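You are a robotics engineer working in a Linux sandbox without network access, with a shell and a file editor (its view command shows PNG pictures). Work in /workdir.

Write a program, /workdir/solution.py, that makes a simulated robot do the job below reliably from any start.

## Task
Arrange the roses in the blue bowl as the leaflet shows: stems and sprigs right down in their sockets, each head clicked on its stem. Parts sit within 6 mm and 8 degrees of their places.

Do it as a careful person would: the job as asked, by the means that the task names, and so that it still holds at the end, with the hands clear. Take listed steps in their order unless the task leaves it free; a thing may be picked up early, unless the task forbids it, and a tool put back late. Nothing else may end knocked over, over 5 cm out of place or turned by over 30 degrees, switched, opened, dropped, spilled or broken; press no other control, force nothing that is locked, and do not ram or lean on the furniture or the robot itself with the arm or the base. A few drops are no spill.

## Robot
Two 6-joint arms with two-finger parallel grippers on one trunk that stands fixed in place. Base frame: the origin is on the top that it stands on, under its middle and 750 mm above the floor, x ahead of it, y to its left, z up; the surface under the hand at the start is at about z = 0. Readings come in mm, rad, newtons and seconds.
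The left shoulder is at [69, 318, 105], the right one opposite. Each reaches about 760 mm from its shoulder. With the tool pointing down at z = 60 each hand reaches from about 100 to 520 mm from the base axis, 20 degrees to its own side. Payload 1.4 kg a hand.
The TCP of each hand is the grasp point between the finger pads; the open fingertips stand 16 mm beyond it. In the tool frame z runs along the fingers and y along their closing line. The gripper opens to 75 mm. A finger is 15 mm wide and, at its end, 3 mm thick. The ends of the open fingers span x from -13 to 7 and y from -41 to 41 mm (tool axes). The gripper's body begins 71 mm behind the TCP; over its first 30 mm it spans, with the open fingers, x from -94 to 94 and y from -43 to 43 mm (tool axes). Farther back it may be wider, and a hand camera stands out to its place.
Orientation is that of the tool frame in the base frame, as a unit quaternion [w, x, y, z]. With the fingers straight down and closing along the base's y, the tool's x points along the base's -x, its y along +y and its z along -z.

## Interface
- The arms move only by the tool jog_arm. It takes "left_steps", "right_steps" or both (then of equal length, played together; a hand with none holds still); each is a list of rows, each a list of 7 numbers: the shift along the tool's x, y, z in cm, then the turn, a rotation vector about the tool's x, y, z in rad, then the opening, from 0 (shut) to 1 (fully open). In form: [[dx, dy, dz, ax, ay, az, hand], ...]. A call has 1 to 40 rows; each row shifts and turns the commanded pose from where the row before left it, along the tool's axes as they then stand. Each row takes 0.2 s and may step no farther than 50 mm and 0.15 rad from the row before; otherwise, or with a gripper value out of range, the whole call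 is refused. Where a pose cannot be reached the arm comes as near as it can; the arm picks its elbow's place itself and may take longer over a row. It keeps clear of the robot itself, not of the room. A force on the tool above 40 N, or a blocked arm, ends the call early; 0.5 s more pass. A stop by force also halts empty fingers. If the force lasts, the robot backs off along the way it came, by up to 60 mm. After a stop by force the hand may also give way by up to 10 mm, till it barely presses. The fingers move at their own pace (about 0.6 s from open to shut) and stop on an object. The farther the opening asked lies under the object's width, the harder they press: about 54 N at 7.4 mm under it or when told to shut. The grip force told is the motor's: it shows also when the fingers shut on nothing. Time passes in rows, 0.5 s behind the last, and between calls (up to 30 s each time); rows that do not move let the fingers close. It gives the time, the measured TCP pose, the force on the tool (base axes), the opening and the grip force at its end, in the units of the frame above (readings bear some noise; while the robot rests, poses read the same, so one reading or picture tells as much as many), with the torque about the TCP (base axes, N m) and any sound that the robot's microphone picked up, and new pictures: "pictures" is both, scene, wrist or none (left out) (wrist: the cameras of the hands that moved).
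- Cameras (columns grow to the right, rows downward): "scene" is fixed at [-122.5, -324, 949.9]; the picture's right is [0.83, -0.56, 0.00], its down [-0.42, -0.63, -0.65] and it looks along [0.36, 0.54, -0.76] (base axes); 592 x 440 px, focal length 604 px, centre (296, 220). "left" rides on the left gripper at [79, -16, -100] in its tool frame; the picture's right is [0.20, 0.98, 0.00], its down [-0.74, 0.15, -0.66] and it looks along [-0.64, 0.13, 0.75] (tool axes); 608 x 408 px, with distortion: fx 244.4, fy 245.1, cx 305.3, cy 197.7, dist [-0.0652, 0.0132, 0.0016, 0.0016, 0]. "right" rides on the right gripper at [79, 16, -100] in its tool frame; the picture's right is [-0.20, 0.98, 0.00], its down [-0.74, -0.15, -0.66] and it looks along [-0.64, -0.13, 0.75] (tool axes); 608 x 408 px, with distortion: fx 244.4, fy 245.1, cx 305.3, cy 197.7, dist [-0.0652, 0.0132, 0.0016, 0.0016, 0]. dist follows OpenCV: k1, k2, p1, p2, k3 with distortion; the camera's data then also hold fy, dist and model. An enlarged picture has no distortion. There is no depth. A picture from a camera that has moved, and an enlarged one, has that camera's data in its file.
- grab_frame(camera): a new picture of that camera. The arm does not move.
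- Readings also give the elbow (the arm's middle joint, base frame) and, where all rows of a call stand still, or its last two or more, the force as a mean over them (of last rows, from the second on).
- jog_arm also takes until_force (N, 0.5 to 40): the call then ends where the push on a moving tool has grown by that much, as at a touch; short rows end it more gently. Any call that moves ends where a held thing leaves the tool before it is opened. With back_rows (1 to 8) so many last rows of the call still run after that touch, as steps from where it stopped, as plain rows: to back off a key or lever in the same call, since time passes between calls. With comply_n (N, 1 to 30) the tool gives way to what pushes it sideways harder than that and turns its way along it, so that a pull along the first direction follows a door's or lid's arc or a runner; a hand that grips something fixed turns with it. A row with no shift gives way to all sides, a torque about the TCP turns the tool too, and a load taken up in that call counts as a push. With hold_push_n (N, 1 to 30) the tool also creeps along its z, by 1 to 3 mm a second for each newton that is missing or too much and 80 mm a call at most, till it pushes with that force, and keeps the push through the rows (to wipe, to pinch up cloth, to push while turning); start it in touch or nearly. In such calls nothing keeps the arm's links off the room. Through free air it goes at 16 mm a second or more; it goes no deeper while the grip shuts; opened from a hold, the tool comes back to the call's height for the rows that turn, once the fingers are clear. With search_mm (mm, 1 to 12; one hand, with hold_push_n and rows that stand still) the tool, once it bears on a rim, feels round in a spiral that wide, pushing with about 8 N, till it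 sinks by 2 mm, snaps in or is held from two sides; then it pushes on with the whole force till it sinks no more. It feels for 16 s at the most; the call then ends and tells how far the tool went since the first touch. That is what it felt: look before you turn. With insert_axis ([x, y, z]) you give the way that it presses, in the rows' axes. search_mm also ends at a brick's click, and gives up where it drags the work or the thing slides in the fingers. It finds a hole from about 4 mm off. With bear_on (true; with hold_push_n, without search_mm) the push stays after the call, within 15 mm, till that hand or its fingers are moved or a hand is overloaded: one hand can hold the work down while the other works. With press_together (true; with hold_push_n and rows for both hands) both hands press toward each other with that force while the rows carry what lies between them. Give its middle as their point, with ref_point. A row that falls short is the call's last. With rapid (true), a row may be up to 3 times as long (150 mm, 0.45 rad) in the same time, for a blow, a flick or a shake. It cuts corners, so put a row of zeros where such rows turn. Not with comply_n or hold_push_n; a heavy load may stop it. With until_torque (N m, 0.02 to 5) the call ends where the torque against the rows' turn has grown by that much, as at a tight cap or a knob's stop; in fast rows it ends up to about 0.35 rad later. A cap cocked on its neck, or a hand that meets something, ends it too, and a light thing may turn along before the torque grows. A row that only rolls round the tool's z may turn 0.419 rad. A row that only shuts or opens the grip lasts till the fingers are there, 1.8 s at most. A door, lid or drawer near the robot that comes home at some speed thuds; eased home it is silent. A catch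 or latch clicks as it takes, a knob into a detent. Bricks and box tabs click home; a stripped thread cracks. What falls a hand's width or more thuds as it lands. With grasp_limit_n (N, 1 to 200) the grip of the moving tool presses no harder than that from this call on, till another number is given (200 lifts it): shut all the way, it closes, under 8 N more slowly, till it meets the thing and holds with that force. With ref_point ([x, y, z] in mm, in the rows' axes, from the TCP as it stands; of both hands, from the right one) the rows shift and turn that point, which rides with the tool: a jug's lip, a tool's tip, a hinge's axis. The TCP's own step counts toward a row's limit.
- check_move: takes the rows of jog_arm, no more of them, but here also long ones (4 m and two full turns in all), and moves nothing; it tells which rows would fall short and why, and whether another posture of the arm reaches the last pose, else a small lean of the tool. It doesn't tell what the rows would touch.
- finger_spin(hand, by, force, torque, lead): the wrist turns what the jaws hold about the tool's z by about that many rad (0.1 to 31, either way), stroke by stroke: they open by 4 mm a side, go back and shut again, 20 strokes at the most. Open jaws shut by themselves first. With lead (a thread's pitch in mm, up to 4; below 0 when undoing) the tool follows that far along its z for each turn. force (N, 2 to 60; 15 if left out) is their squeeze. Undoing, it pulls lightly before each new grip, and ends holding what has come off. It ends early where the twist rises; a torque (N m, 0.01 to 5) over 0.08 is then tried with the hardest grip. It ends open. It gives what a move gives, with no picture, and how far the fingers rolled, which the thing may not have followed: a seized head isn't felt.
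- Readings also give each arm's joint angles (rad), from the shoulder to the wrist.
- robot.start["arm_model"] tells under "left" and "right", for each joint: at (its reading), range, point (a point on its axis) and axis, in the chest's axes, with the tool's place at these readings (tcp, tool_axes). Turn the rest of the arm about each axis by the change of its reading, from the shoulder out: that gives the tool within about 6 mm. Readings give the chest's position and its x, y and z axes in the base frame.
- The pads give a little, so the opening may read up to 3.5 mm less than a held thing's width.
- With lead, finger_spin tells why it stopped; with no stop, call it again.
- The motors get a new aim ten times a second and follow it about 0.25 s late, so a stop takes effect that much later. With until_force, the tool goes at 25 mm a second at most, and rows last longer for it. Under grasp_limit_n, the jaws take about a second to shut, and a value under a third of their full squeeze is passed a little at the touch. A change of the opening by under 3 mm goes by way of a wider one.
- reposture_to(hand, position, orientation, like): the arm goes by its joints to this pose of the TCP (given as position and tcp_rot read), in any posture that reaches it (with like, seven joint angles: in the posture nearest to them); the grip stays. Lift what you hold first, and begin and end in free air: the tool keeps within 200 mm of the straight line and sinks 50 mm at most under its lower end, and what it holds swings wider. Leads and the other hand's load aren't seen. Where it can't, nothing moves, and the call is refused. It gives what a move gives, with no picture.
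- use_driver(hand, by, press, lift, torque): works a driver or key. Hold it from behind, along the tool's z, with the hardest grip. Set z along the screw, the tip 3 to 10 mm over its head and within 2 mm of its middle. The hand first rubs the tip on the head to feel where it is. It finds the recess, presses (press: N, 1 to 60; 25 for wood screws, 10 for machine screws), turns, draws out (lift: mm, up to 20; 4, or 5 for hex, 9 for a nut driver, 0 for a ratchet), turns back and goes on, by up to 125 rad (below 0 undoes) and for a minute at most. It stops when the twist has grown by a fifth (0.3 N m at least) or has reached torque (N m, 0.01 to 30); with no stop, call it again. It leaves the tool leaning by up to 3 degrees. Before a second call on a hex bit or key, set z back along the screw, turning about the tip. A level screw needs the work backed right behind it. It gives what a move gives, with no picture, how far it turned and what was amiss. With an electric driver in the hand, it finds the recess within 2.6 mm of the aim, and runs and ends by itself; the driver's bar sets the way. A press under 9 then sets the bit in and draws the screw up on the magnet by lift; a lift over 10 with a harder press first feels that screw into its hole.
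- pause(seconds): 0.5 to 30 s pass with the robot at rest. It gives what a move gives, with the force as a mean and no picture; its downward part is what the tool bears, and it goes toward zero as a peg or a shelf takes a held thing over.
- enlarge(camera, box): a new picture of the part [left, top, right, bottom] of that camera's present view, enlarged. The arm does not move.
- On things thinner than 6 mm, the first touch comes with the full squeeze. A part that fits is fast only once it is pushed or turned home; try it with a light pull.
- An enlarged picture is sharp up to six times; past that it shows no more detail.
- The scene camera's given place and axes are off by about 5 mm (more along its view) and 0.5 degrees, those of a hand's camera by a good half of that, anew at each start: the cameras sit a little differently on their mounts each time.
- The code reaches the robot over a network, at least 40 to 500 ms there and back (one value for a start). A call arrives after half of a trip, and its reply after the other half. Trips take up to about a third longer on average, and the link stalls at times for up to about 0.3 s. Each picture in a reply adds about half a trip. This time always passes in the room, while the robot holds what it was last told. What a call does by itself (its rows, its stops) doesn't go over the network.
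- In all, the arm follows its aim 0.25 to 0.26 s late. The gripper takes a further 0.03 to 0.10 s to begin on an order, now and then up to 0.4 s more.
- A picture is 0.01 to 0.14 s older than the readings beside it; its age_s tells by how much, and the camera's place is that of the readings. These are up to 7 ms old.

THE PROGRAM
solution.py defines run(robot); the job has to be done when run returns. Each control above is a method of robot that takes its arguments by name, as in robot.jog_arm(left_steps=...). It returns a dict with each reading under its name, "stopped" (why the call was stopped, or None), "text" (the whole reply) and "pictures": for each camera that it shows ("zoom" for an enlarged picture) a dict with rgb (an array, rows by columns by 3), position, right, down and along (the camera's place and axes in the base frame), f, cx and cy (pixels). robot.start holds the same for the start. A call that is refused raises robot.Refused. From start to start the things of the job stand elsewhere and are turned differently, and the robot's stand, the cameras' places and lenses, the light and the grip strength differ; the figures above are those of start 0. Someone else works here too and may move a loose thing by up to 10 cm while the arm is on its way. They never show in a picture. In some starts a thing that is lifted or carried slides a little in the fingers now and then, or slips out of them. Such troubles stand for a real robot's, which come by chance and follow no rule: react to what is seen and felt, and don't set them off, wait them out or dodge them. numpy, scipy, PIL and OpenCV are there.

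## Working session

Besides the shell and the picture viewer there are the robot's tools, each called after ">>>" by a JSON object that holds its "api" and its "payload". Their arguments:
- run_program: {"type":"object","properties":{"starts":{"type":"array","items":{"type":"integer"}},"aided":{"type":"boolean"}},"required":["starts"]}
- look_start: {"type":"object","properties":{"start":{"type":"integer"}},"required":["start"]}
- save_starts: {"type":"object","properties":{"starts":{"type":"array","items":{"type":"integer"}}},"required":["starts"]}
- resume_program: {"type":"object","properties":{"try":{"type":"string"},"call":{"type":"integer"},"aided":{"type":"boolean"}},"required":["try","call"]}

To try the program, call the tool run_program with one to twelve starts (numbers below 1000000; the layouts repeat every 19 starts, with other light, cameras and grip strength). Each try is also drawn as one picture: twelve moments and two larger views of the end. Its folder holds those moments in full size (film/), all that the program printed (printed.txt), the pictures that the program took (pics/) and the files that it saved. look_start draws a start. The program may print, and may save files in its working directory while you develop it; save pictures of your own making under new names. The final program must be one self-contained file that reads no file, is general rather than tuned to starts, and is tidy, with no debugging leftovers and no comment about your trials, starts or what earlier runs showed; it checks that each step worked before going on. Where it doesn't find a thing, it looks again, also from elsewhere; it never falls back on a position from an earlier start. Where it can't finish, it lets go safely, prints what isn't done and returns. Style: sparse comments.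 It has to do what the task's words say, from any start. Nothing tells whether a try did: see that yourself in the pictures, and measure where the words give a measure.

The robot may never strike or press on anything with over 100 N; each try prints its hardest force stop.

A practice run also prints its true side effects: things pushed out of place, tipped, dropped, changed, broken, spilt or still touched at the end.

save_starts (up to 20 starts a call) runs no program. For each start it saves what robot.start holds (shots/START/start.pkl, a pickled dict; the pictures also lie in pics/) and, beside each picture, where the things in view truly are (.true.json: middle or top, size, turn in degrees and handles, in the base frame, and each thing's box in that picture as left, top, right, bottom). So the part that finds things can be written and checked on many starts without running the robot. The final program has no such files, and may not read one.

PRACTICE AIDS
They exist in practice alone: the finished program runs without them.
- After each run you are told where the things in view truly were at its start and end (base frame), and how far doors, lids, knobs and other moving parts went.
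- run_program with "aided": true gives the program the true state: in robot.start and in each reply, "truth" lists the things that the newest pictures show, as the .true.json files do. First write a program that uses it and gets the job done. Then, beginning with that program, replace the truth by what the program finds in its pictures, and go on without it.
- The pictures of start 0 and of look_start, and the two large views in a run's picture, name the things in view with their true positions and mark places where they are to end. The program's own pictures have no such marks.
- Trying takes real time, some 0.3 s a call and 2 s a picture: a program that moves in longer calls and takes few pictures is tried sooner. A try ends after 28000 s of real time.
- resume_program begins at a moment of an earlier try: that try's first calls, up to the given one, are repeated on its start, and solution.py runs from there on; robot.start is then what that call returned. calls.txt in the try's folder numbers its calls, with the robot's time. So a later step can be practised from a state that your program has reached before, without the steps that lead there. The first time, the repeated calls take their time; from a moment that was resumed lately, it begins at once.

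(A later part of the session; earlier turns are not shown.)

```bash
cd /workdir && cat harness.py sol_dev.py && ls runs/013_start30 | head -50 && cat runs/013_start30/out.txt | cut -c1-220 | head -230
```

```text
"""development wrapper: logging, saved views, truth"""
import main, pickle, time, traceback, json, cv2, os
from main import *
np.set_printoptions(precision=2,suppress=True,linewidth=200)
S=type('S',(),{})(); S.n=0; S.clock=0; S.views=[]
def LOG(*a):
    print('[%d %.0fs cpu%.0f]'%(S.n,S.clock,time.process_time()),*['%.2f'%x if isinstance(x,(float,np.floating)) else x for x in a],file=S.f,flush=True)
def SAVE(job,view,tag):
    k=len(S.views); name='%03d_%s_%s'%(k,tag,view.arm.name[0] if view.arm else 's')
    S.views.append(dict(name=name,view=view,call=S.n,bowl=job.bowl,held=[a.held and a.held.moved(a.pose) for a in job.arms],placed={(k[0].name,k[1]):Part(p.kind,p.line) for k,p in job.placed.items()},loose=[Part(p.kind,p.line) for p in job.loose],tools=[a.pose for a in job.arms]))
    cv2.imwrite('v/'+name+'.png',view.rgb[...,::-1]); flush(2)
def flush(keep=0):
    with open('views.pkl','ab') as f:
        for d in S.views[:len(S.views)-keep]:
            if 'view' in d and (keep==0 or 'wide' not in d['name'] or len(S.views)-int(d['name'][:3])>24):
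                v=d.pop('view'); d.update(f=v.f,centre=v.centre,pose=v.pose,screens=v.screens,bodies=v.bodies,gains=v.gains); pickle.dump(d,f)
def HEARD(r):
    return [l for l in r['text'].split('\n') if l.split(':')[0] not in S.keys and 'allow' not in l and 'mean' not in l]
def STOCK(job):
    LOG('stock',len(job.loose),'; '.join('%s %s%s'%(p.kind.name[:3],np.round(p.line.foot).astype(int),'' if p.upright else p.line.axis) for p in job.loose))
main.LOG,main.SAVE,main.HEARD,main.STOCK=LOG,SAVE,HEARD,STOCK
class Spy:
    def __init__(s,r): s.r=r; s.start=r.start; s.Refused=r.Refused
    def __getattr__(s,name):
        def call(**k):
            S.n+=1; r=getattr(s.r,name)(**k); S.clock=r.get('clock',S.clock)
            if name=='jog_arm' and (r['stopped'] or [h for h in HEARD(r) if h not in ('heard: snap','heard')]): LOG('  reply',r['stopped'],HEARD(r))
            return r
        return call
def wrap(robot,fn):
    os.makedirs('v',exist_ok=True); S.f=open('out.txt','w'); S.truth=robot.start.get('truth'); S.keys=set(robot.start)
    try: fn(Spy(robot))
    except Exception: LOG(traceback.format_exc()); print(traceback.format_exc()[-300:])
    finally: flush()
def draw(job,extra,name):
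    im=np.full((700,1300,3),255,np.uint8)
    sets=[(job.room(job.arms[0],mate=False).capsules,(0,140,0)),(MAST,(90,90,90))]+[(a.body(),c) for a,c in zip(job.arms,((255,0,0),(0,0,255)))]+[(e,(255,0,255)) for e in extra]
    for caps,col in sets:
        ov=im.copy()
        for c in caps:
            for f in (lambda p:(int(400-p[1]*.7),int(560-p[0]*.7)),lambda p:(int(1000-p[1]*.6),int(600-p[2]*.6))):
                cv2.line(ov,f(c[:3]),f(c[3:6]),col,max(1,int(c[6]*1.3)))
        im=cv2.addWeighted(im,.55,ov,.45,0)
    cv2.imwrite(name,im)
_travel=Job.travel
def travel(self,arm,goal,*a):
    try: ok=_travel(self,arm,goal,*a)
    except Trouble: draw(self,[arm.body(goal)],'fail%d.png'%S.n); raise
    if not ok: draw(self,[arm.body(goal)],'fail%d.png'%S.n)
    return ok
Job.travel=travel
_advance=Job.advance
def advance(self,*a):
    r=self.robot; self.robot=None
    for x in self.arms: x.robot=None
    pickle.dump(self,open('job%03d.pkl'%S.n,'wb')); self.robot=r
    for x in self.arms: x.robot=r
    return _advance(self,*a)
Job.advance=advance
import sys
sys.path.insert(0,'/workdir')
import harness, main
def run(robot):
    harness.wrap(robot, main.run)
calls.txt
fail1716.png
film
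film.png
job063.pkl
job092.pkl
job1031.pkl
job1215.pkl
job133.pkl
job1365.pkl
job1512.pkl
job164.pkl
job1674.pkl
job1770.pkl
job267.pkl
job284.pkl
job323.pkl
job354.pkl
job381.pkl
job428.pkl
job460.pkl
job492.pkl
job520.pkl
job549.pkl
job584.pkl
job611.pkl
job711.pkl
job868.pkl
out.txt
pics
printed.txt
solution.py
v
views.pkl
[2 0s cpu1] bowl [310.8  193.82   0.  ] -0.22
[16 15s cpu2] fix left 45 True 19.52
[20 19s cpu2] fix left 18 True 7.49
[38 42s cpu5] fix right 45 True 34.81
[50 54s cpu6] fix right 9 True 3.72
[54 56s cpu6] fix right 9 True 3.24
[63 69s cpu7] stands stem 4 2 10
[63 69s cpu11] rod 0.93 0.91 stem [236.  349.3   8. ] [0. 0. 1.]
[63 69s cpu12] rod 0.90 0.87 stem [393.85 351.72   8.  ] [0. 0. 1.]
[63 69s cpu12] rod 0.86 0.81 stem [496.48 348.78   8.  ] [0. 0. 1.]
[63 69s cpu12] rod 0.84 0.77 stem [444.22 348.32   8.  ] [0. 0. 1.]
[63 69s cpu13] rod 0.82 1.03 sprig [415.5  114.81   8.  ] [0. 0. 1.]
[63 69s cpu13] rod 0.82 0.83 stem [287.87 349.72   8.  ] [0. 0. 1.]
[63 69s cpu13] rod 0.77 0.83 sprig [421.91 288.02   8.  ] [0. 0. 1.]
[63 69s cpu14] rod 0.75 0.90 sprig [491.17 282.9    8.  ] [0. 0. 1.]
[63 69s cpu14] rod 0.70 0.71 stem [339.94 348.55   8.  ] [0. 0. 1.]
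[63 69s cpu15] head red head [248.    90.82  32.  ] 0.91 [245.44  89.22   9.96] 0.76 [0. 0. 1.]
[63 69s cpu15] head red head [497.   123.82  32.  ] 0.76 [488.67 124.5   10.22] 0.64 [0. 0. 1.]
[63 69s cpu16] head red head [497.    39.82  32.  ] 0.69 [488.92  41.02   9.53] 0.55 [0. 0. 1.]
[63 69s cpu16] head red head [317.   438.82  32.  ] 0.27 [325.45 448.36  -5.51] 0.28 [0.73 0.44 0.52]
[63 69s cpu17] head white head [326.    39.82  32.  ] 0.72 [322.08  42.02  11.04] 0.58 [0. 0. 1.]
[63 69s cpu17] head white head [407.    54.82  32.  ] 0.62 [401.6   57.2   10.25] 0.57 [-0.66  0.53  0.53]
[63 69s cpu18] head white head [494.   207.82  32.  ] 0.43 [487.5  207.49   9.08] 0.39 [-0.84 -0.14  0.52]
[63 69s cpu18] head white head [530.   -23.18  32.  ] 0.28 [523.76 -10.72   3.55] 0.27 [ 0.76 -0.37  0.53]
[63 69s cpu18] head white head [530.   -74.18  32.  ] 0.33 [539.22 -95.46   5.05] 0.41 [ 0.65 -0.56  0.52]
[63 69s cpu18] stock 15 ste [236 349   8]; ste [394 352   8]; ste [496 349   8]; ste [444 348   8]; spr [415 115   8]; ste [288 350   8]; spr [422 288   8]; spr [491 283   8]; ste [340 349   8]; red [245  89  10]; red [4
[63 69s cpu20] plan stem [236.  349.3   8. ] 0.68 left 36.00 0
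[66 86s cpu21] sight [-0.11 -0.89 -0.  ]
[69 90s cpu21] grip 5.00
[70 92s cpu21] stage 0 left 17.57 3.94
[74 99s cpu21]   sight 0 [] []
[75 99s cpu21] fix right 0 True 4.56
[75 99s cpu21]   sight 1 [(5, -0.43), (60, -0.45), (0, 2.6)] []
[76 99s cpu21]   sight 2 [(5, -1.41), (60, -1.39), (0, 2.41)] []
[79 104s cpu21]   sight 3 [(5, 0.09), (53, -0.53), (0, 2.6)] []
[79 104s cpu21] align [ 0.46 -1.19 -0.1 ] slant 0.9 height 27.6 [-1.51 -1.01 -2.5 ] [-0.59 -0.01 -0.81] 
[82 108s cpu21]   sight 0 [(5, -0.13), (60, -0.45), (0, 1.21)] []
[83 108s cpu22]   sight 1 [(5, 0.06), (60, -0.24), (0, -0.23)] []
[84 108s cpu22]   sight 2 [(5, 0.85), (60, 0.68), (0, 0.4)] []
[84 108s cpu22] align [ 0.02 -0.18 -0.  ] slant 0.2 height 7.6 [-2.08 -0.89 -2.53] [-0.58 -0.01 -0.81] 
[85 110s cpu22] push -3 reached -3.0 [-0.14  0.09  0.03] [ 1.8 -0.8  1. ] 5.00  
[86 112s cpu22] push 13 reached 12.7 [ 0.32 -0.24 -0.07] [ 1.7 -0.2  1.7] 5.00   
[87 114s cpu22] push 34.60 reached 27.1 [ 0.6  -0.82 -0.13] [1.  2.  6.3] 5.00    
[92 118s cpu22] stands stem 0 2 2
[92 118s cpu22] lean [3, 2] [0.46 3.98 1.69]
[92 118s cpu22] seated stem 0
[92 118s cpu23] plan stem [393.85 351.72   8.  ] 0.68 left 36.00 2
[97 130s cpu24] sight [ 0.1  -0.23 -0.  ]
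[101 136s cpu24] grip 5.00
[102 138s cpu24] stage 2 left 19.98 3.81
[106 148s cpu24]   sight 0 [] []
[107 148s cpu24]   sight 1 [(5, -2.94), (60, -2.69), (0, 2.99)] []
[108 148s cpu24]   sight 2 [] []
[111 153s cpu25]   sight 3 [(5, 0.64), (60, 0.51), (0, 2.87)] []
[111 153s cpu25] align [-1.56  3.74  0.52] slant 0.4 height 25.3 [ 0.76 -0.63 -3.87] [-0.6  0.  -0.8] 
[113 155s cpu25]   sight 0 [(5, -0.63), (60, -0.69), (0, 0.68)] []
[114 155s cpu25]   sight 1 [(5, 0.61), (60, 0.58), (0, 0.7)] []
[115 155s cpu25]   sight 2 [(5, -0.26), (60, -0.68), (0, 1.2)] []
[115 155s cpu25] align [-0.17  1.03  0.17] slant 0.4 height 7.9 [ 1.31 -0.25 -5.45] [-0.59 -0.   -0.81] 
[116 157s cpu25] push -3 reached -4.7 [0.29 0.02 0.03] [1.3 0.8 0.7] 5.00  
[117 160s cpu25] push 13 reached 1.6 [0.9  0.22 0.14] [-0.9 -0.8  7.8] 5.00   
[118 162s cpu25] push 15 reached 7.6 [0.14 0.2  0.05] [0.3 0.1 3.5] 5.00    
[119 163s cpu25]   sight 0 [] []
[120 163s cpu25]   sight 1 [(5, -0.62), (60, -0.66), (0, -0.24)] []
[121 163s cpu25]   sight 2 [(5, -0.47), (60, -0.29), (0, -0.55)] []
[121 163s cpu25] align [-0.86 -0.18 -0.13] slant 0.6 height 21.9 [ 1.32 -0.89 -5.06] [-0.59  0.   -0.81] 
[123 166s cpu25]   sight 0 [(5, -0.13), (60, -0.06), (0, 1.19)] []
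[124 166s cpu25]   sight 1 [(5, -0.03), (60, -0.17), (0, -0.94)] []
[125 166s cpu25]   sight 2 [(5, 0.9), (60, 1.01), (0, -0.13)] []
[125 166s cpu25] align [-0.38 -0.7  -0.17] slant 0.2 height 7.5 [ 0.46 -0.79 -4.29] [-0.59 -0.   -0.8 ] 
[126 168s cpu25] push -3 reached -5.1 [0.63 0.69 0.19] [-0.2  0.   0.4] 5.00  
[127 170s cpu25] push 13 reached 12.9 [0.22 0.28 0.08] [ 1.1 -1.4  1.1] 5.00   
[128 172s cpu25] push 34.60 reached 27.0 [0.21 0.21 0.06] [-1.1 -0.8  5.6] 5.00    
[133 176s cpu26] stands stem 2 2 2
[133 176s cpu26] lean [3, 3] [ 0.05 -3.18 -0.82]
[133 176s cpu26] seated stem 2
[133 176s cpu26] plan stem [496.48 348.78   8.  ] 0.68 left 36.00 1
[138 187s cpu26] sight [-0.57  1.36 -0.  ]
[142 193s cpu26] grip 5.00
[143 195s cpu27] stage 1 left 19.73 3.93
[147 205s cpu27]   sight 0 [] []
[148 205s cpu27]   sight 1 [(5, -1.28), (60, -1.24), (0, 2.89)] []
[149 205s cpu27] fix None 0 False 0.00
[149 205s cpu27] fix None 10 False 12.31
[149 205s cpu27]   sight 2 [] []
[152 209s cpu28]   sight 3 [(5, -1.6), (60, -1.77), (0, 2.89)] []
[152 209s cpu28] align [-0.27  1.71 -0.34] slant 0.2 height 25.7 [-0.35  0.07 -4.46] [-0.59 -0.   -0.81] 
[154 212s cpu28]   sight 0 [(5, 0.08), (60, 0.25), (0, 0.69)] []
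[155 212s cpu28]   sight 1 [(5, 0.23), (60, 0.32), (0, 0.0)] []
[155 212s cpu28] align [-1.09  0.01 -0.12] slant 0.3 height 7.1 [-0.69 -0.26 -4.49] [-0.59 -0.   -0.81] 
[156 213s cpu28] push -3 reached -5.1 [ 0.22 -0.84  0.18] [-0.4  1.   1.4] 5.00  
[157 216s cpu28] push 13 reached 1.2 [ 0.43 -1.16  0.26] [-0.9  4.1  7.6] 5.00   
[158 218s cpu28] push 15 reached 14.6 [ 0.13  1.06 -0.18] [-0.9 -0.8 -0.6] 5.00    
[159 219s cpu28] push 34.60 reached 27.1 [ 0.   -0.83  0.15] [-1.5  3.2  6.7] 5.00     
[164 224s cpu28] stands stem 1 2 2
[164 224s cpu28] lean [3, 3] [-0.64  2.64 -1.07]
[164 224s cpu28] seated stem 1
[164 224s cpu29] plan stem [444.22 348.32   8.  ] 0.20 left 44.00 5
[167 233s cpu29] sight [-1.    0.13 -0.  ]
[171 239s cpu29] grip 5.00
[172 241s cpu30] stage 5 left 6.35 3.22
[174 244s cpu30] route left [37.33 16.84] 10 3
[178 258s cpu30]   sight 0 [] []
[179 258s cpu30]   sight 1 [(5, 0.61), (60, -0.13), (0, 2.75)] []
[180 258s cpu30]   sight 2 [(5, 1.39), (60, 1.24), (0, 1.82)] []
[183 264s cpu31] fix right 0 True 4.05
[183 264s cpu31]   sight 3 [(5, 1.57), (49, 1.79), (0, 2.6)] []
[183 264s cpu31] align [ 1.43 -1.1  -0.96] slant 2.8 height 26.6 [-0.45 -3.24 -5.24] [-0.67 -0.02 -0.74] 
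[185 268s cpu31] settle left 1 [ 0.44 -1.18 -1.83]
[185 268s cpu31]   sight 0 [] []
[186 268s cpu31] fix right 0 True 3.22
[186 268s cpu31]   sight 1 [(5, -0.51), (60, -0.93), (0, -0.23)] []
[187 268s cpu31] fix None 0 False 0.00
[187 268s cpu31] fix None 10 False 12.06
[187 268s cpu31]   sight 2 [] []
[187 268s cpu31] route right [25.63 15.85] 10 2
[190 274s cpu31]   sight 3 [(5, 1.08), (60, 2.11), (0, -0.74)] []
[190 274s cpu31] align [ 1.96 -1.13 -1.13] slant 1.8 height 5.4 [-2.4  -0.42 -2.37] [-0.69 -0.   -0.73] 
[191 276s cpu31]   sight 0 [] []
[192 276s cpu32]   sight 1 [(5, -0.22), (60, -0.22), (0, -0.5)] []
[193 276s cpu32]   sight 2 [(39, -0.62), (60, -0.74)] []
[193 276s cpu32] align [-0.43  0.81  0.53] slant 0.5 height 6.1 [-2.04  0.85 -1.95] [-0.69  0.01 -0.73] 
[194 278s cpu32] push -3 reached -2.3 [ 0.35 -0.37 -0.29] [ 1.  -1.3  1. ] 5.00  
[195 280s cpu32] push 13 reached 2.6 [ 0.85  0.01 -0.24] [ 1.  -2.3  5. ] 5.00   
[196 282s cpu32] push 15 reached 3.2 [ 1.34  0.61 -0.08] [ 0.1 -1.1  5.5] 5.00    
[197 284s cpu32]   sight 0 [] []
[198 284s cpu32]   sight 1 [(5, -0.26), (60, 0.13), (0, 0.0)] []
[199 284s cpu32]   sight 2 [(26, -1.24), (60, -1.44)] []
[199 284s cpu32] align [0.62 2.97 1.31] slant 1.5 height 21.0 [-2.68  4.2  -1.21] [-0.69  0.02 -0.72] 
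[201 288s cpu32] settle left 1 [ 0.44 -0.35  1.99]
[201 288s cpu32]   sight 0 [] []
[202 288s cpu32]   sight 1 [(5, 0.4), (60, 0.7), (0, -0.5)] []
[203 288s cpu32]   sight 2 [(37, 0.58), (60, 0.59)] []
[203 288s cpu32] align [ 0.32 -0.03 -0.11] slant 0.3 height 8.6 [-3.02  4.25 -0.26] [-0.7   0.03 -0.72] 
[204 290s cpu32] push -3 reached -1.5 [-0.43 -0.38 -0.07] [ 0.8 -1.2  0.8] 5.00  
[205 292s cpu32] push 13 reached 1.2 [ 0.63 -0.6  -0.48] [ 0.  -2.4  5.2] 5.00   
[206 294s cpu32] push 15 reached 1.4 [ 1.08 -0.92 -0.77] [ 0.  -2.6  6.1] 5.00    
[207 296s cpu32]   sight 0 [] []
[208 296s cpu32]   sight 1 [(5, 0.07), (55, -0.06), (0, 0.75)] []
[209 296s cpu32]   sight 2 [(26, -0.38), (60, -0.41)] []
[209 296s cpu32] align [ 0.96  0.36 -0.09] slant 0.5 height 21.6 [-3.46  4.84 -0.79] [-0.7   0.03 -0.72] 
[211 301s cpu32]   sight 0 [] []
[212 301s cpu32]   sight 1 [(5, -0.05), (60, 0.1), (0, 0.0)] []
[213 301s cpu32]   sight 2 [(39, 0.43), (60, 0.42)] []
[213 301s cpu32] align [-0.52 -1.06 -0.38] slant 0.3 height 6.6 [-3.61  4.37 -0.8 ] [-0.7   0.03 -0.71] 
[215 305s cpu32] settle left 1 [-0.9  -0.37  2.39]
[215 305s cpu32]   sight 0 [] []
[216 305s cpu33]   sight 1 [(5, -0.19), (60, -0.2), (0, -0.25)] []
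[217 305s cpu33]   sight 2 [(37, 0.17), (60, 0.19)] []
[217 305s cpu33] align [-1.71 -0.16  0.41] slant 0.3 height 8.8 [-3.27  3.74 -0.92] [-0.7   0.03 -0.71] 
[219 310s cpu33] settle left 1 [-0.31  1.44 -1.4 ]
[219 310s cpu33]   sight 0 [] []
[220 310s cpu33]   sight 1 [(5, 0.36), (60, 0.38), (0, 0.0)] []
[221 310s cpu33]   sight 2 [(39, 0.51), (60, 0.48)] []
[221 310s cpu33] align [-0.16  0.2   0.15] slant 0.3 height 5.1 [-3.56  3.48 -0.72] [-0.7   0.03 -0.71] 
[222 311s cpu33] push -3 reached -5.1 [0.19 0.43 0.16] [-0.5 -0.6  1.2] 5.00  
[223 313s cpu33] push 13 reached 1.9 [ 1.31 -0.32 -0.54] [ 1.8 -1.4  4.6] 5.00   
[224 316s cpu33] push 15 reached 2.9 [ 1.91  0.09 -0.5 ] [-0.3 -0.3  4.4] 5.00    
[225 317s cpu33]   sight 0 [] []
[226 317s cpu33]   sight 1 [(5, -0.48), (55, -0.45), (0, -0.25)] []
[227 317s cpu33]   sight 2 [(21, -0.78), (60, -0.68)] []
[227 317s cpu33] align [1.44 1.61 0.39] slant 0.1 height 21.8 [-3.12  3.99 -0.74] [-0.7   0.03 -0.71] 
[229 322s cpu33]   sight 0 [] []
[230 322s cpu33]   sight 1 [(5, 0.18), (60, 0.3), (0, 0.0)] []
[231 322s cpu33]   sight 2 [(37, 0.3), (60, 0.34)] []
[231 322s cpu33] align [-0.05 -0.92 -0.45] slant 0.1 height 8.0 [-3.38  3.77 -0.53] [-0.7   0.03 -0.71] 
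[232 323s cpu33] push -3 reached -3.8 [-0.54  0.22  0.27] [ 3.4 -4.7  4.2] 5.00  
[233 326s cpu33] push 13 reached 3.0 [1.84 1.25 0.1 ] [ 1.1 -2.5  5.8] 5.00   
[234 328s cpu33] push 15 reached 12.9 [0.43 0.77 0.26] [ 2.5 -0.7  2.7] 5.00    
[235 329s cpu33] push 34.60 reached 21.7 [2.07 1.25 0.03] [ 0.2 -2.5  5.9] 5.00     
[236 332s cpu33] push 37.60 reached 22.8 [2.08 1.35 0.08] [-1.2  0.   4.2] 5.00      
[237 334s cpu33]   sight 0 [] []
[238 334s cpu33]   sight 1 [(5, -0.4), (53, -0.67), (0, 1.25)] []
[239 334s cpu33]   sight 2 [(19, -0.74), (60, -0.83)] []
[239 334s cpu33] align [ 1.34  0.72 -0.02] slant 1.1 height 25.5 [-3.64  4.24 -1.97] [-0.7   0.03 -0.72] 
[240 336s cpu33]   sight 0 [] []
[241 336s cpu34] fix right 0 True 3.26
[241 336s cpu34]   sight 1 [(5, 0.17), (60, 0.24), (0, -0.5)] []
[242 336s cpu34]   sight 2 [(37, 0.92), (60, 1.0)] []
[242 336s cpu34] align [-0.99 -0.97 -0.2 ] slant 0.3 height 6.5 [-3.41  2.7  -1.7 ] [-0.7   0.02 -0.72] 
[243 339s cpu34]   sight 0 [] []
[244 339s cpu34] fix right 0 False 0.00
[244 339s cpu34]   sight 1 [(5, 0.41), (60, 1.28), (0, -0.74)] []
[245 339s cpu34]   sight 2 [(37, -0.41), (60, -0.42)] []
[245 339s cpu34] align [ 1.75  0.86 -0.07] slant 1.1 height 6.9 [-4.45  5.56  0.64] [-0.71  0.04 -0.7 ] 
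[246 342s cpu34]   sight 0 [] []
[247 342s cpu34] fix right 0 False 0.00
[247 342s cpu34]   sight 1 [(5, -0.02), (60, 0.0), (0, -0.25)] []
[248 342s cpu35]   sight 2 [(39, 0.0), (60, -0.04)] []
[248 342s cpu35] align [-1.3   0.09  0.42] slant 0.5 height 6.7 [-4.31  5.75  0.84] [-0.71  0.04 -0.7 ] 
[250 347s cpu35] settle left 1 [-0.82 -1.45 -0.24]
[250 347s cpu35]   sight 0 [] []
[251 347s cpu35] fix right 0 False 0.00
[251 347s cpu35]   sight 1 [(5, -0.06), (60, -0.06), (0, 0.0)] []
[252 347s cpu35]   sight 2 [(39, -0.05), (60, -0.05)] []
[252 347s cpu35] align [-0.91 -1.47 -0.48] slant 0.1 height 7.2 [-4.28  5.76  0.8 ] [-0.71  0.04 -0.7 ] 
[254 352s cpu35]   sight 0 [] []
[255 352s cpu35] fix right 0 False 0.00
[255 352s cpu35]   sight 1 [(5, 0.27), (60, 0.18), (0, 0.25)] []
[256 352s cpu35]   sight 2 [(37, 0.44), (60, 0.4)] []
[256 352s cpu35] align [ 0.22 -0.87 -0.5 ] slant 0.0 height 7.3 [-4.53  5.35  0.61] [-0.71  0.04 -0.7 ] 
[257 353s cpu35] push -3 reached -3.3 [-0.04  0.17  0.1 ] [ 1.  -2.6  0.6] 5.00  
[258 356s cpu35] push 13 reached 0.8 [ 0.04 -0.31 -0.16] [-0.2 -1.9  5.2] 5.00   
[259 358s cpu35] push 15 reached 1.0 [ 0.63 -0.71 -0.54] [ 0.3 -1.2  5.7] 5.00    
[260 359s cpu35] TROUBLE the stem does not go home
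[267 372s cpu36] stage 3 left 6.87 3.82
[271 384s cpu36]   sight 0 [] []
[272 384s cpu36]   sight 1 [(5, -2.02), (60, -3.9), (0, 0.52)] []
[273 384s cpu36]   sight 2 [(5, 0.96), (51, 2.38), (0, -0.72)] []
[273 384s cpu36] align [-1.49 -2.59  1.73] slant 3.2 height 22.4 [-1.16 -0.25 -3.35] [-0.69  0.   -0.73] 
[274 387s cpu36]   sight 0 [] []
[275 387s cpu37]   sight 1 [(5, 0.19), (60, 0.15), (0, 0.0)] []
[276 387s cpu37]   sight 2 [(5, 0.25), (60, 0.37), (0, -0.49)] []
[276 387s cpu37] align [-0.45  0.54 -0.14] slant 0.2 height 6.9 [-1.07 -0.67 -3.09] [-0.68 -0.   -0.73] 
[277 388s cpu37] push -3 reached -5.7 [-0.25 -0.25  0.2 ] [1.  0.7 1.1] 5.00  
[278 390s cpu37] push 13 reached 11.8 [-0.64 -0.61  0.49] [0.6 0.5 3.3] 5.00   
[279 392s cpu37] push 34.60 reached 28.0 [-0.44 -0.8   0.52] [0.3 2.9 6. ] 5.00    
[284 396s cpu37] stands stem 3 2 2
[284 396s cpu37] lean [3, 3] [ 1.01  2.81 -1.28]
[284 396s cpu37] seated stem 3
[284 396s cpu38] plan stem [287.87 349.72   8.  ] 0.10 left 44.00 5
[289 406s cpu38] sight [ 0.02 -0.18 -0.  ]
[292 410s cpu38] grip 5.00
[293 412s cpu39] stage 5 left 6.37 3.90
[295 418s cpu39] route left [36.99 16.84] 19 2
[297 423s cpu39]   sight 0 [] []
[298 423s cpu39]   sight 1 [(5, -0.61), (60, -0.87), (0, 2.12)] []
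[299 423s cpu39]   sight 2 [(5, -0.64), (60, -0.86), (0, 1.49)] []
[302 428s cpu40]   sight 3 [(5, -1.42), (60, -1.69), (0, 2.3)] []
[302 428s cpu40] align [-3.38  0.64  1.29] slant 0.7 height 23.9 [-1.19 -1.15 -3.11] [-0.69 -0.01 -0.72] 
```

```bash
cd /workdir && cat runs/013_start30/printed.txt | tail -40; cat tools/lv.py; cat tools/ov.py; ls runs/013_start30/v | wc -l; sed -n 230,330p runs/013_start30/out.txt | cut -c1-200
```

```text
the stem does not go home
the white head does not go home
the white head does not go home
the white head does not go home
the white head does not go home
the white head does not go home
the white head does not go home
the white head does not go home
the white head does not show over its seat
no stem is to be seen
Not done: a white head for a white socket
import sys; sys.path.insert(0,'/workdir')
import pickle,cv2,numpy as np,main,harness
from main import *
main.LOG=lambda *a:None
def load(run):
    out={}
    with open(f'/workdir/runs/{run}/views.pkl','rb') as f:
        while True:
            try: d=pickle.load(f)
            except EOFError: break
            d['run']=run; out[int(d['name'][:3])]=d
    return dict(sorted(out.items()))
def view(d):
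    rgb=cv2.imread(f"/workdir/runs/{d['run']}/v/{d['name']}.png")[...,::-1].copy()
    v=View(dict(rgb=rgb,f=d['f'],cx=d['centre'][0]+.5,cy=d['centre'][1]+.5),d['pose'],d['gains']); v.screens=d['screens']; v.bodies=d.get('bodies',MAST); v.name=d['run'][4:]+' '+d['name']; return v
def sheet(ims,names,n=3,sc=.7,out='/tmp/a.png',gamma=.8):
    o=[]
    for r,k in zip(ims,names):
        im=np.zeros((410,608,3),np.uint8)
        if r.ndim==2: r=np.dstack([np.clip(r*255,0,255).astype(np.uint8)]*3)
        if not k.endswith('_s'): r=r[::-1,::-1]
        r=(255*(r[:410,:608,::-1]/255.)**gamma).astype(np.uint8); im[:r.shape[0],:r.shape[1]]=r
        im=cv2.resize(im,None,fx=sc,fy=sc,interpolation=cv2.INTER_AREA); cv2.putText(im,k,(5,15),0,.5,(0,255,255),1); o.append(im)
    while len(o)%n: o.append(o[0]*0)
    cv2.imwrite(out,np.vstack([np.hstack(o[i:i+n]) for i in range(0,len(o),n)]))
def dots(im,px,col):
    for p in np.atleast_2d(px): cv2.circle(im,(int(round(p[0])),int(round(p[1]))),1,col,-1)
if __name__=='__main__':
    n,sc=int(sys.argv[1]),float(sys.argv[2]); vs=[]
    for a in sys.argv[3:]:
        if 'start' in a: D=load(a)
        elif a.isdigit(): vs.append(view(D[int(a)]))
        else: vs+=[view(d) for d in D.values() if a in d['name']]
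    sheet([v.rgb for v in vs],[v.name for v in vs],n,sc)
import sys; sys.path.insert(0,'/workdir/tools')
from lv import *
# overlay: run call_from call_to socket [half]
D=load(sys.argv[1]); a,b,si=map(int,sys.argv[2:5]); half=float(sys.argv[5]) if len(sys.argv)>5 else 28
ims=[]
for d in D.values():
    if a<=d['call']<=b and 'aim' in d['name']:
        v=view(d); s=SOCKETS[si]; L=s.line.moved(d['bowl']); c=v.pixel(L.at(4)); k=200/(half*v.scale(L.foot))
        M=np.array([[k,0,200-k*c[0]],[0,k,200-k*c[1]]]); im=cv2.warpAffine(v.rgb,M,(400,400),flags=cv2.INTER_CUBIC)
        im=(255*(im/255.)**.7).astype(np.uint8)
        P=lambda p:v.pixel(p)*k+M[:,2]
        dots(im,P(placed_outline(v,d['bowl'])[0]),(255,255,0))
        for h in d['held']:
            if h:
                side=unit(np.cross(h.line.axis,v.eye-h.line.foot))
                for sg in (1,-1): dots(im,P(h.line.at(np.arange(0,40,3.))+sg*side*h.kind.radius),(255,0,255))
        im=im[...,::-1].copy(); cv2.putText(im,'%s c%d'%(d['name'],d['call']),(5,15),0,.5,(0,255,255),1); ims.append(im)
while len(ims)%4: ims.append(ims[0]*0)
cv2.imwrite('/tmp/a.png',np.vstack([np.hstack(ims[i:i+4]) for i in range(0,len(ims),4)]))
645
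[302 428s cpu40] align [-3.38  0.64  1.29] slant 0.7 height 23.9 [-1.19 -1.15 -3.11] [-0.69 -0.01 -0.72] 
[304 432s cpu40] settle left 1 [ 0.45 -0.95  1.37]
[304 432s cpu40]   sight 0 [] []
[305 432s cpu40]   sight 1 [(5, 0.29), (60, 0.37), (0, -0.41)] []
[306 432s cpu40]   sight 2 [(5, 0.81), (60, 0.75), (0, 0.0)] []
[306 432s cpu40] align [-0.21 -1.19 -0.54] slant 0.3 height 8.9 [-1.75 -1.46 -2.78] [-0.69 -0.   -0.72] 
[308 436s cpu40] settle left 1 [0.71 0.37 1.5 ]
[308 436s cpu40]   sight 0 [] []
[309 436s cpu40]   sight 1 [(5, -0.08), (60, 0.02), (0, 0.0)] []
[310 436s cpu40]   sight 2 [(5, -0.36), (60, -0.3), (0, -0.17)] []
[310 436s cpu40] align [0.99 1.49 0.46] slant 0.3 height 8.0 [-1.44 -1.07 -2.61] [-0.69 -0.   -0.72] 
[312 441s cpu40]   sight 0 [] []
[313 441s cpu40]   sight 1 [(5, 0.04), (60, -0.07), (0, 0.0)] []
[314 441s cpu40]   sight 2 [(5, 0.33), (60, 0.3), (0, 0.0)] []
[314 441s cpu40] align [ 0.78  0.   -0.22] slant 0.1 height 7.4 [-1.69 -1.55 -2.73] [-0.69 -0.01 -0.72] 
[315 443s cpu40] push -3 reached -2.5 [-1.51 -0.    0.43] [ 1.6 -0.5  0.6] 5.00  
[316 445s cpu40] push 13 reached 6.5 [-0.07  0.38  0.21] [-0.8 -0.3  1.7] 5.00   
[317 447s cpu40] push 15 reached 13.5 [-0.17 -0.01  0.04] [0.2 0.6 0. ] 5.00    
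[318 449s cpu40] push 34.60 reached 27.4 [-0.01  0.15  0.08] [ 1.1 -1.9  4.4] 5.00     
[323 453s cpu41] stands stem 5 2 2
[323 453s cpu41] lean [3, 3] [ 2.83 -1.89 -1.96]
[323 453s cpu41] seated stem 5
[323 453s cpu41] plan stem [339.94 348.55   8.  ] 0.68 left 36.00 4
[328 462s cpu41] sight [-0.11  0.79 -0.  ]
[331 466s cpu41] grip 5.00
[332 468s cpu41] stage 4 left 16.99 3.60
[336 480s cpu41]   sight 0 [] []
[337 480s cpu41]   sight 1 [(5, 1.14), (55, 1.21), (0, 3.91)] []
[338 480s cpu42]   sight 2 [(5, 0.33), (60, 0.2), (0, 3.18)] []
[338 480s cpu42] align [4.46 3.32 2.57] slant 0.9 height 24.9 [-1.84 -0.72 -4.  ] [-0.59 -0.01 -0.81] 
[340 485s cpu42] settle left 1 [-1.13 -1.77  0.66]
[341 485s cpu42]   sight 0 [(5, -0.53), (60, -0.65), (0, 1.03)] []
[342 485s cpu42]   sight 1 [(5, 0.03), (60, -0.02), (0, 0.48)] []
[342 485s cpu42] align [ 0.19 -2.46  0.11] slant 0.1 height 9.3 [-2.67  0.04 -4.39] [-0.59 -0.01 -0.81] 
[345 490s cpu42]   sight 0 [(5, 0.21), (60, 0.1), (0, -0.35)] []
[346 490s cpu42]   sight 1 [(5, -0.1), (60, -0.1), (0, -0.73)] []
[346 490s cpu42] align [-0.74 -0.22 -0.43] slant 0.2 height 6.9 [-2.33  0.01 -3.79] [-0.59 -0.   -0.81] 
[347 491s cpu42] push -3 reached -5.9 [0.   0.59 0.  ] [ 0.  -0.8  0.8] 5.00  
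[348 493s cpu42] push 13 reached 10.3 [0.5  0.87 0.29] [-0.8 -0.6  1. ] 5.00   
[349 495s cpu42] push 34.60 reached 28.0 [-0.54  0.93 -0.31] [-2.2  0.4  4.5] 5.00    
[354 499s cpu42] stands stem 4 2 2
[354 499s cpu42] lean [3, 3] [-2.93 -0.46 -1.53]
[354 499s cpu42] seated stem 4
[354 499s cpu44] plan sprig [491.17 282.9    8.  ] 0.17 left 52.00 6
[354 499s cpu44] route left [25.03 38.98] 18 3
[357 508s cpu44] sight [ 0.41  0.99 -0.  ]
[361 514s cpu44] grip 30.00
[362 516s cpu44] stage 6 left 6.96 3.97
[366 522s cpu44]   sight 0 [] []
[367 522s cpu44]   sight 1 [(5, -2.19), (60, -3.11), (0, 1.16)] []
[368 522s cpu44]   sight 2 [(5, 0.13), (60, -1.65), (0, 0.25)] []
[368 522s cpu44] align [-1.64 -2.19  0.94] slant 2.1 height 23.1 [ 1.26  0.43 -4.37] [-0.78  0.03 -0.62] 
[370 527s cpu44]   sight 0 [] []
[371 527s cpu45]   sight 1 [(5, 0.15), (60, 0.13), (0, 0.0)] []
[372 527s cpu45]   sight 2 [(5, 0.25), (60, 0.29), (0, -0.46)] []
[372 527s cpu45] align [ 0.3  -0.86 -0.17] slant 0.1 height 5.7 [ 1.35  0.1  -4.16] [-0.78  0.03 -0.62] 
[373 528s cpu45] push -3 reached -1.8 [-0.15 -0.2   0.08] [ 7.  -1.9  4.5] 30.00  
[374 531s cpu45] push 13 reached 13.2 [-0.04  0.35  0.03] [ 4.8 -2.   3.4] 30.00   
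[375 533s cpu45] push 34.60 reached 27.2 [ 0.18 -0.29 -0.11] [2.6 0.4 3.6] 30.00    
[380 536s cpu45] stands sprig 6 1 1
[381 536s cpu45] stands sprig 6 2 2
[381 536s cpu45] lean [2, 2] [ 4.07  2.28 -2.44]
[381 536s cpu45] seated sprig 6
[381 536s cpu46] plan sprig [415.5  114.81   8.  ] 0.58 left 28.00 8
[386 546s cpu46] sight [ 0.2  -1.51 -0.02]
[389 551s cpu46] grip 30.00
[390 553s cpu47] stage 8 left 17.10 3.31
[390 553s cpu47] route left [37.08 17.64] 10 2
[396 572s cpu47]   sight 0 [] []
[397 572s cpu47]   sight 1 [(5, 2.1), (51, 0.89), (0, -0.73)] []
[398 572s cpu48]   sight 2 [] []
[401 575s cpu48]   sight 3 [(5, 3.38), (60, 3.73), (0, 0.69)] []
[401 575s cpu51] route right [32.76 19.74] 277 4
[406 594s cpu51] fix right 0 False 0.00
[406 594s cpu52] fix right 10 False 1.13
[406 594s cpu52]   sight 4 [] []
[406 594s cpu52] align [4.15 0.01 1.21] slant 3.3 height 23.7 [-5.01  7.11  1.03] [-0.52  0.04 -0.86] 
[409 599s cpu52]   sight 0 [(5, -0.37), (60, 3.53)] []
[410 599s cpu52] fix right 0 False 0.00
[410 599s cpu52] fix right 10 False 16.21
[410 599s cpu52]   sight 1 [] []
[411 599s cpu52]   sight 2 [] []
[411 599s cpu56] route right [20.19 43.33] 348 5
[416 617s cpu56]   sight 3 [(5, 0.46), (60, 1.45), (0, 0.24)] []
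[416 617s cpu56] align [-0.63  1.07  0.35] slant 5.7 height 8.2 [ 0.21 -1.01 -3.02] [-0.46 -0.04 -0.88] 
[418 622s cpu56] settle left 1 [0.5  1.45 0.14]
[419 622s cpu56]   sight 0 [(5, -0.06), (60, -0.21)] []
[420 622s cpu56]   sight 1 [(5, -0.12), (60, -0.01), (0, -0.47)] []
[420 622s cpu56] align [0.2  0.96 0.54] slant 0.2 height 6.1 [ 0.33 -0.65 -2.6 ] [-0.46 -0.04 -0.89] 
[421 623s cpu56] push -3 reached -3.6 [-0.6   0.96  0.3 ] [-0.3 -0.8  0.4] 30.00  
[422 626s cpu56] push 13 reached 12.8 [0.28 0.55 0.35] [ 1.1 -2.   2. ] 30.00   
[423 627s cpu56] push 34.60 reached 27.0 [0.13 0.12 0.1 ] [-1.2 -1.6  6.5] 30.00    
[428 632s cpu56] stands sprig 8 2 2
[428 632s cpu56] lean [2, 2] [-1.48 -2.75 -1.88]
[428 632s cpu56] seated sprig 8
[428 632s cpu56] plan sprig [421.91 288.02   8.  ] 0.59 left 28.00 7
[431 638s cpu57] sight [ 0.19 -1.42 -0.04]
[434 642s cpu57] grip 30.00
[435 644s cpu57] stage 7 left 18.75 3.89
[439 654s cpu57]   sight 0 [] []
[440 654s cpu57]   sight 1 [(5, -3.55), (60, -1.29), (0, 1.02)] []
```

View /workdir/runs/013_start30/film.png

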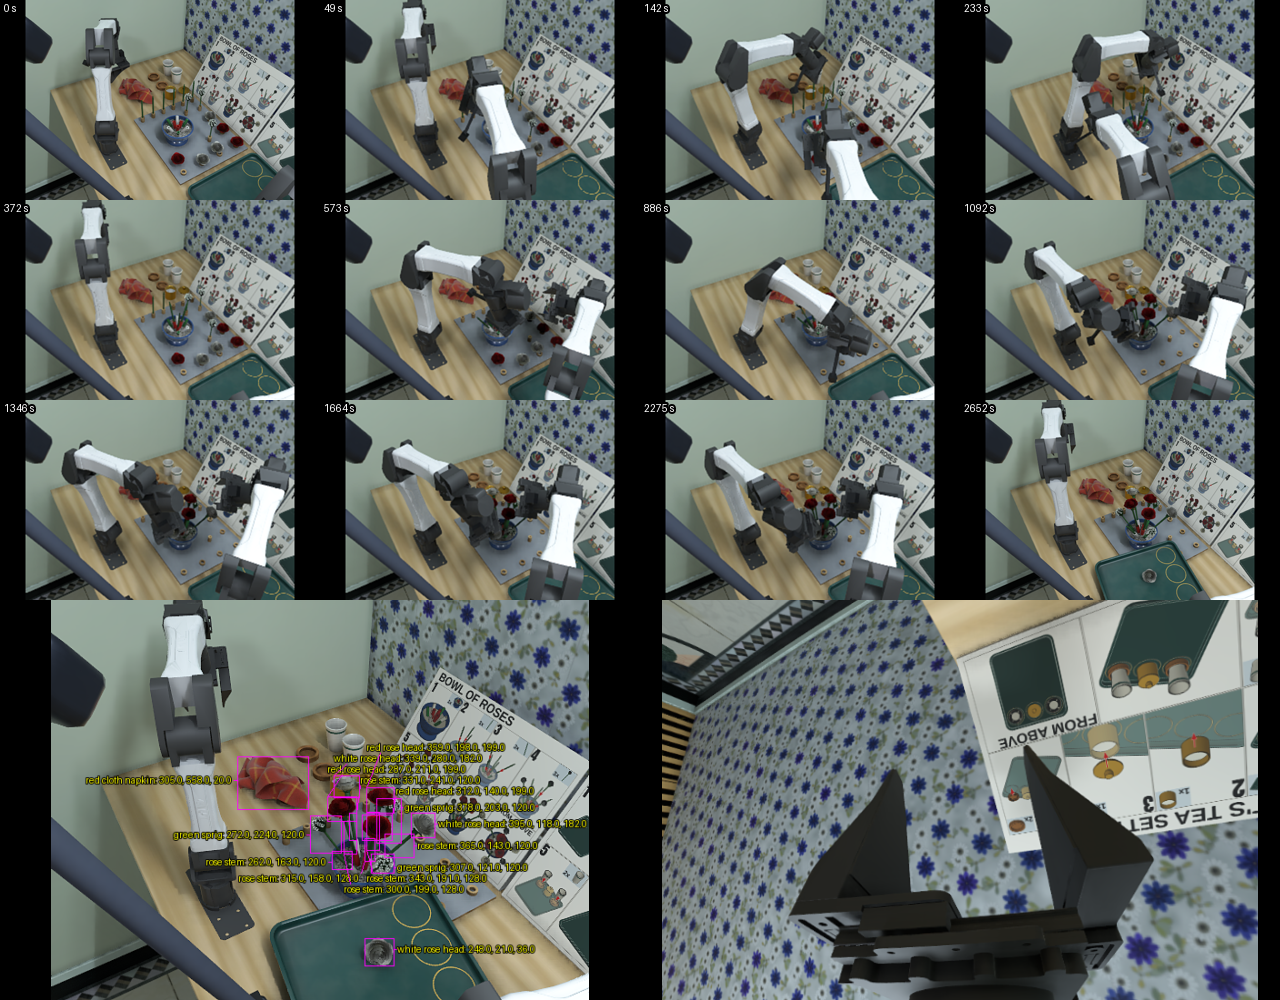

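```bash
cd /workdir && grep -n -E "TROUBLE|put down|plan|stage|seated|bowl|reply" runs/013_start30/out.txt | cut -c1-220 | sed -n 28,100p; tail -60 runs/013_start30/out.txt | cut -c1-200; ls runs/013_start30/film
```

```text
325:[428 632s cpu56] plan sprig [421.91 288.02   8.  ] 0.59 left 28.00 7
328:[435 644s cpu57] stage 7 left 18.75 3.89
344:[460 680s cpu59] seated sprig 7
345:[460 680s cpu60] plan red head [488.67 124.5   10.22] 0.71 left 44.00 0
348:[470 701s cpu61] stage 0 left 17.98 3.92
362:[492 727s cpu62] seated red head 0
363:[492 727s cpu63] plan red head [488.92  41.02   9.53] 0.66 left 44.00 2
367:[502 746s cpu63] stage 2 left 15.96 3.85
378:[520 768s cpu64] seated red head 2
379:[520 768s cpu64] plan red head [245.44  89.22   9.96] 0.34 left 52.00 1
383:[529 786s cpu65] stage 1 left 14.68 3.93
395:[549 816s cpu67] seated red head 1
396:[549 816s cpu69] plan white head [401.6   57.2   10.25] 0.43 right 44.00 5
399:[558 835s cpu70] stage 5 right 19.55 3.89
418:[584 866s cpu71] seated white head 5
419:[584 866s cpu73] plan white head [322.08  42.02  11.04] 0.71 left 44.00 3
423:[593 886s cpu74] stage 3 left 19.32 3.85
435:[611 913s cpu75] seated white head 3
436:[611 913s cpu76] plan white head [487.5  207.49   9.08] 0.47 left 28.00 4
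440:[621 933s cpu77] stage 4 left 17.35 3.71
511:[700 1042s cpu79] TROUBLE the white head does not go home
513:[711 1059s cpu80] bowl [311.95 169.95   0.  ] 18.71
514:[711 1059s cpu80] stage 4 left 15.64 3.29
608:[859 1224s cpu89] TROUBLE the white head does not go home
610:[868 1246s cpu90] stage 4 left 19.23 3.84
710:[1022 1438s cpu102] TROUBLE the white head does not go home
712:[1031 1458s cpu103] put down Line(foot=array([456.41,  52.15,  17.69]), axis=array([0.1 , 0.84, 0.53])) 0 3.08
713:[1038 1473s cpu103] plan white head [456.41  52.15  17.69] 0.04 left 36.00 4
716:[1045 1482s cpu104] stage 4 left 19.47 3.84
824:[1206 1688s cpu114] TROUBLE the white head does not go home
826:[1215 1709s cpu115] stage 4 left 19.39 3.66
918:[1356 1885s cpu123] TROUBLE the white head does not go home
920:[1365 1904s cpu124] stage 4 left 19.96 3.84
1018:[1503 2080s cpu132] TROUBLE the white head does not go home
1020:[1512 2101s cpu133] stage 4 left 19.72 3.81
1124:[1665 2313s cpu143] TROUBLE the white head does not go home
1126:[1674 2333s cpu144] put down Line(foot=array([367.97,  10.65,  17.69]), axis=array([-0.76, -0.37,  0.53])) 0 3.21
1128:[1685 2363s cpu145] plan white head [367.97  10.65  17.69] 0.02 right 44.00 4
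1133:[1697 2393s cpu146] stage 4 right 14.72 3.79
1134:[1701 2407s cpu147]   reply None ['heard: thud']
1142:[1712 2426s cpu149] TROUBLE the white head does not show over its seat
1164:[1770 2525s cpu170] TROUBLE no stem is to be seen
[1697 2393s cpu146] stage 4 right 14.72 3.79
[1701 2407s cpu147]   reply None ['heard: thud']
[1702 2407s cpu147]   sight 0 [] []
[1703 2407s cpu147]   sight 1 [] []
[1704 2407s cpu147]   sight 2 [] []
[1704 2407s cpu148] route left [38.09 41.33] 69 2
[1707 2415s cpu148]   sight 3 [] []
[1707 2415s cpu149] route left [41.88 33.83] 42 4
[1712 2426s cpu149]   sight 4 [] []
[1712 2426s cpu149] TROUBLE the white head does not show over its seat
[1716 2429s cpu155] no route left [ 32.95 106.96] [[-2.03 -0.81  1.14  0.92 -0.97  0.78]
 [ 1.2   0.   -0.15  1.1   0.    0.  ]]
[1719 2440s cpu155] route left [-104.55   23.87] 16 3
[1720 2440s cpu155] check left left hand would fall short: row 9, 10, 11, 13, 14, 15, 16, 17, 18, 19, 20, 21, 22, 23, 24, 25, 26, 27, 28, 29, 30, 31, 32, 33, 35, 36, 37, 38, 39, 40 (row 9: the arm wou
[1720 2440s cpu156] route left [-104.55   23.87] 18 2
[1770 2525s cpu163] stands white head 5 8 0.51
[1770 2525s cpu163] stands white head 4 6 0.15
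[1770 2525s cpu164] stands white head 3 10 0.41
[1770 2525s cpu164] stands red head 2 9 0.87
[1770 2525s cpu164] stands red head 1 9 0.78
[1770 2525s cpu164] stands red head 0 11 0.70
[1770 2525s cpu164] stands sprig 8 9 9
[1770 2525s cpu164] stands sprig 7 8 9
[1770 2525s cpu164] stands sprig 6 0 1
[1770 2525s cpu164] stands stem 4 2 7
[1770 2525s cpu169] rod 0.69 0.78 sprig [273.44 176.81  77.86] [-0.38 -0.47  0.8 ]
[1770 2525s cpu169] head red head [314.   438.95  32.  ] 0.24 [313.4  457.75   1.62] 0.27 [0.84 0.19 0.51]
[1770 2525s cpu170] head white head [ 530.   -170.05   32.  ] 0.19 [ 537.13 -160.52   -6.16] 0.31 [0.76 0.34 0.55]
[1770 2525s cpu170] head white head [239.     0.95  32.  ] 0.42 [240.89   8.91   7.82] 0.73 [-0.53 -0.7   0.48]
[1770 2525s cpu170] head white head [530.   -32.05  32.  ] 0.18 [535.78 -39.31  -3.59] 0.26 [ 0.72 -0.4   0.56]
[1770 2525s cpu170] stock 2 spr [273 177  78]; whi [251  25  25][-0.53 -0.7   0.48]
[1770 2525s cpu170] TROUBLE no stem is to be seen
[1821 2610s cpu178] stands white head 5 9 0.48
[1821 2610s cpu178] stands white head 3 8 0.43
[1821 2610s cpu178] stands red head 2 9 0.86
[1821 2610s cpu178] stands red head 1 9 0.80
[1821 2610s cpu179] stands red head 0 11 0.68
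[1821 2610s cpu179] stands sprig 8 9 9
[1821 2610s cpu179] stands sprig 7 9 10
[1821 2610s cpu179] stands sprig 6 0 0
[1821 2610s cpu179] stands stem 4 4 8
[1821 2610s cpu183] head red head [314.   438.95  32.  ] 0.26 [322.89 448.49  -5.78] 0.30 [ 0.47 -0.7   0.54]
[1821 2610s cpu183] head white head [530.   -38.05  32.  ] 0.19 [538.08 -35.73  -5.74] 0.30 [ 0.66 -0.52  0.55]
[1821 2610s cpu184] head white head [242.     0.95  32.  ] 0.45 [239.27   7.05  10.41] 0.73 [-0.58 -0.63  0.52]
[1821 2610s cpu184] head white head [530.    84.95  32.  ] 0.24 [535.05  74.6   14.74] 0.39 [-0.33  0.76  0.56]
[1821 2610s cpu184] stock 1 whi [253  22  24][-0.58 -0.63  0.52]
[1844 2651s cpu187] stands white head 5 5 0.41
[1844 2651s cpu187] stands white head 3 4 0.51
[1844 2651s cpu187] stands red head 2 6 0.89
[1844 2651s cpu187] stands red head 1 5 0.83
[1844 2651s cpu188] stands red head 0 6 0.78
[1844 2651s cpu188] stands sprig 8 4 5
[1844 2651s cpu188] stands sprig 7 4 5
[1844 2651s cpu188] stands sprig 6 4 4
[1844 2651s cpu188] stands stem 4 4 6
[1844 2651s cpu190] head red head [311.   438.95  32.  ] 0.29 [316.47 439.73  -0.03] 0.28 [-0.83 -0.14  0.54]
[1844 2651s cpu190] head white head [245.     3.95  32.  ] 0.69 [236.8    4.16  15.5 ] 0.88 [-0.53 -0.68  0.51]
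[1844 2651s cpu190] head white head [530.   -23.05  32.  ] 0.21 [539.19 -19.73  -6.49] 0.38 [0.73 0.47 0.5 ]
[1844 2651s cpu190] head white head [530.   333.95  32.  ] 0.25 [517.02 316.93   0.69] 0.29 [0.38 0.72 0.58]
[1844 2651s cpu190] stock 1 whi [252  24  23][-0.53 -0.68  0.51]
00_0s.png
01_49s.png
02_142s.png
03_233s.png
04_372s.png
05_573s.png
06_886s.png
07_1092s.png
08_1346s.png
09_1664s.png
10_2275s.png
11_2652s.png
```

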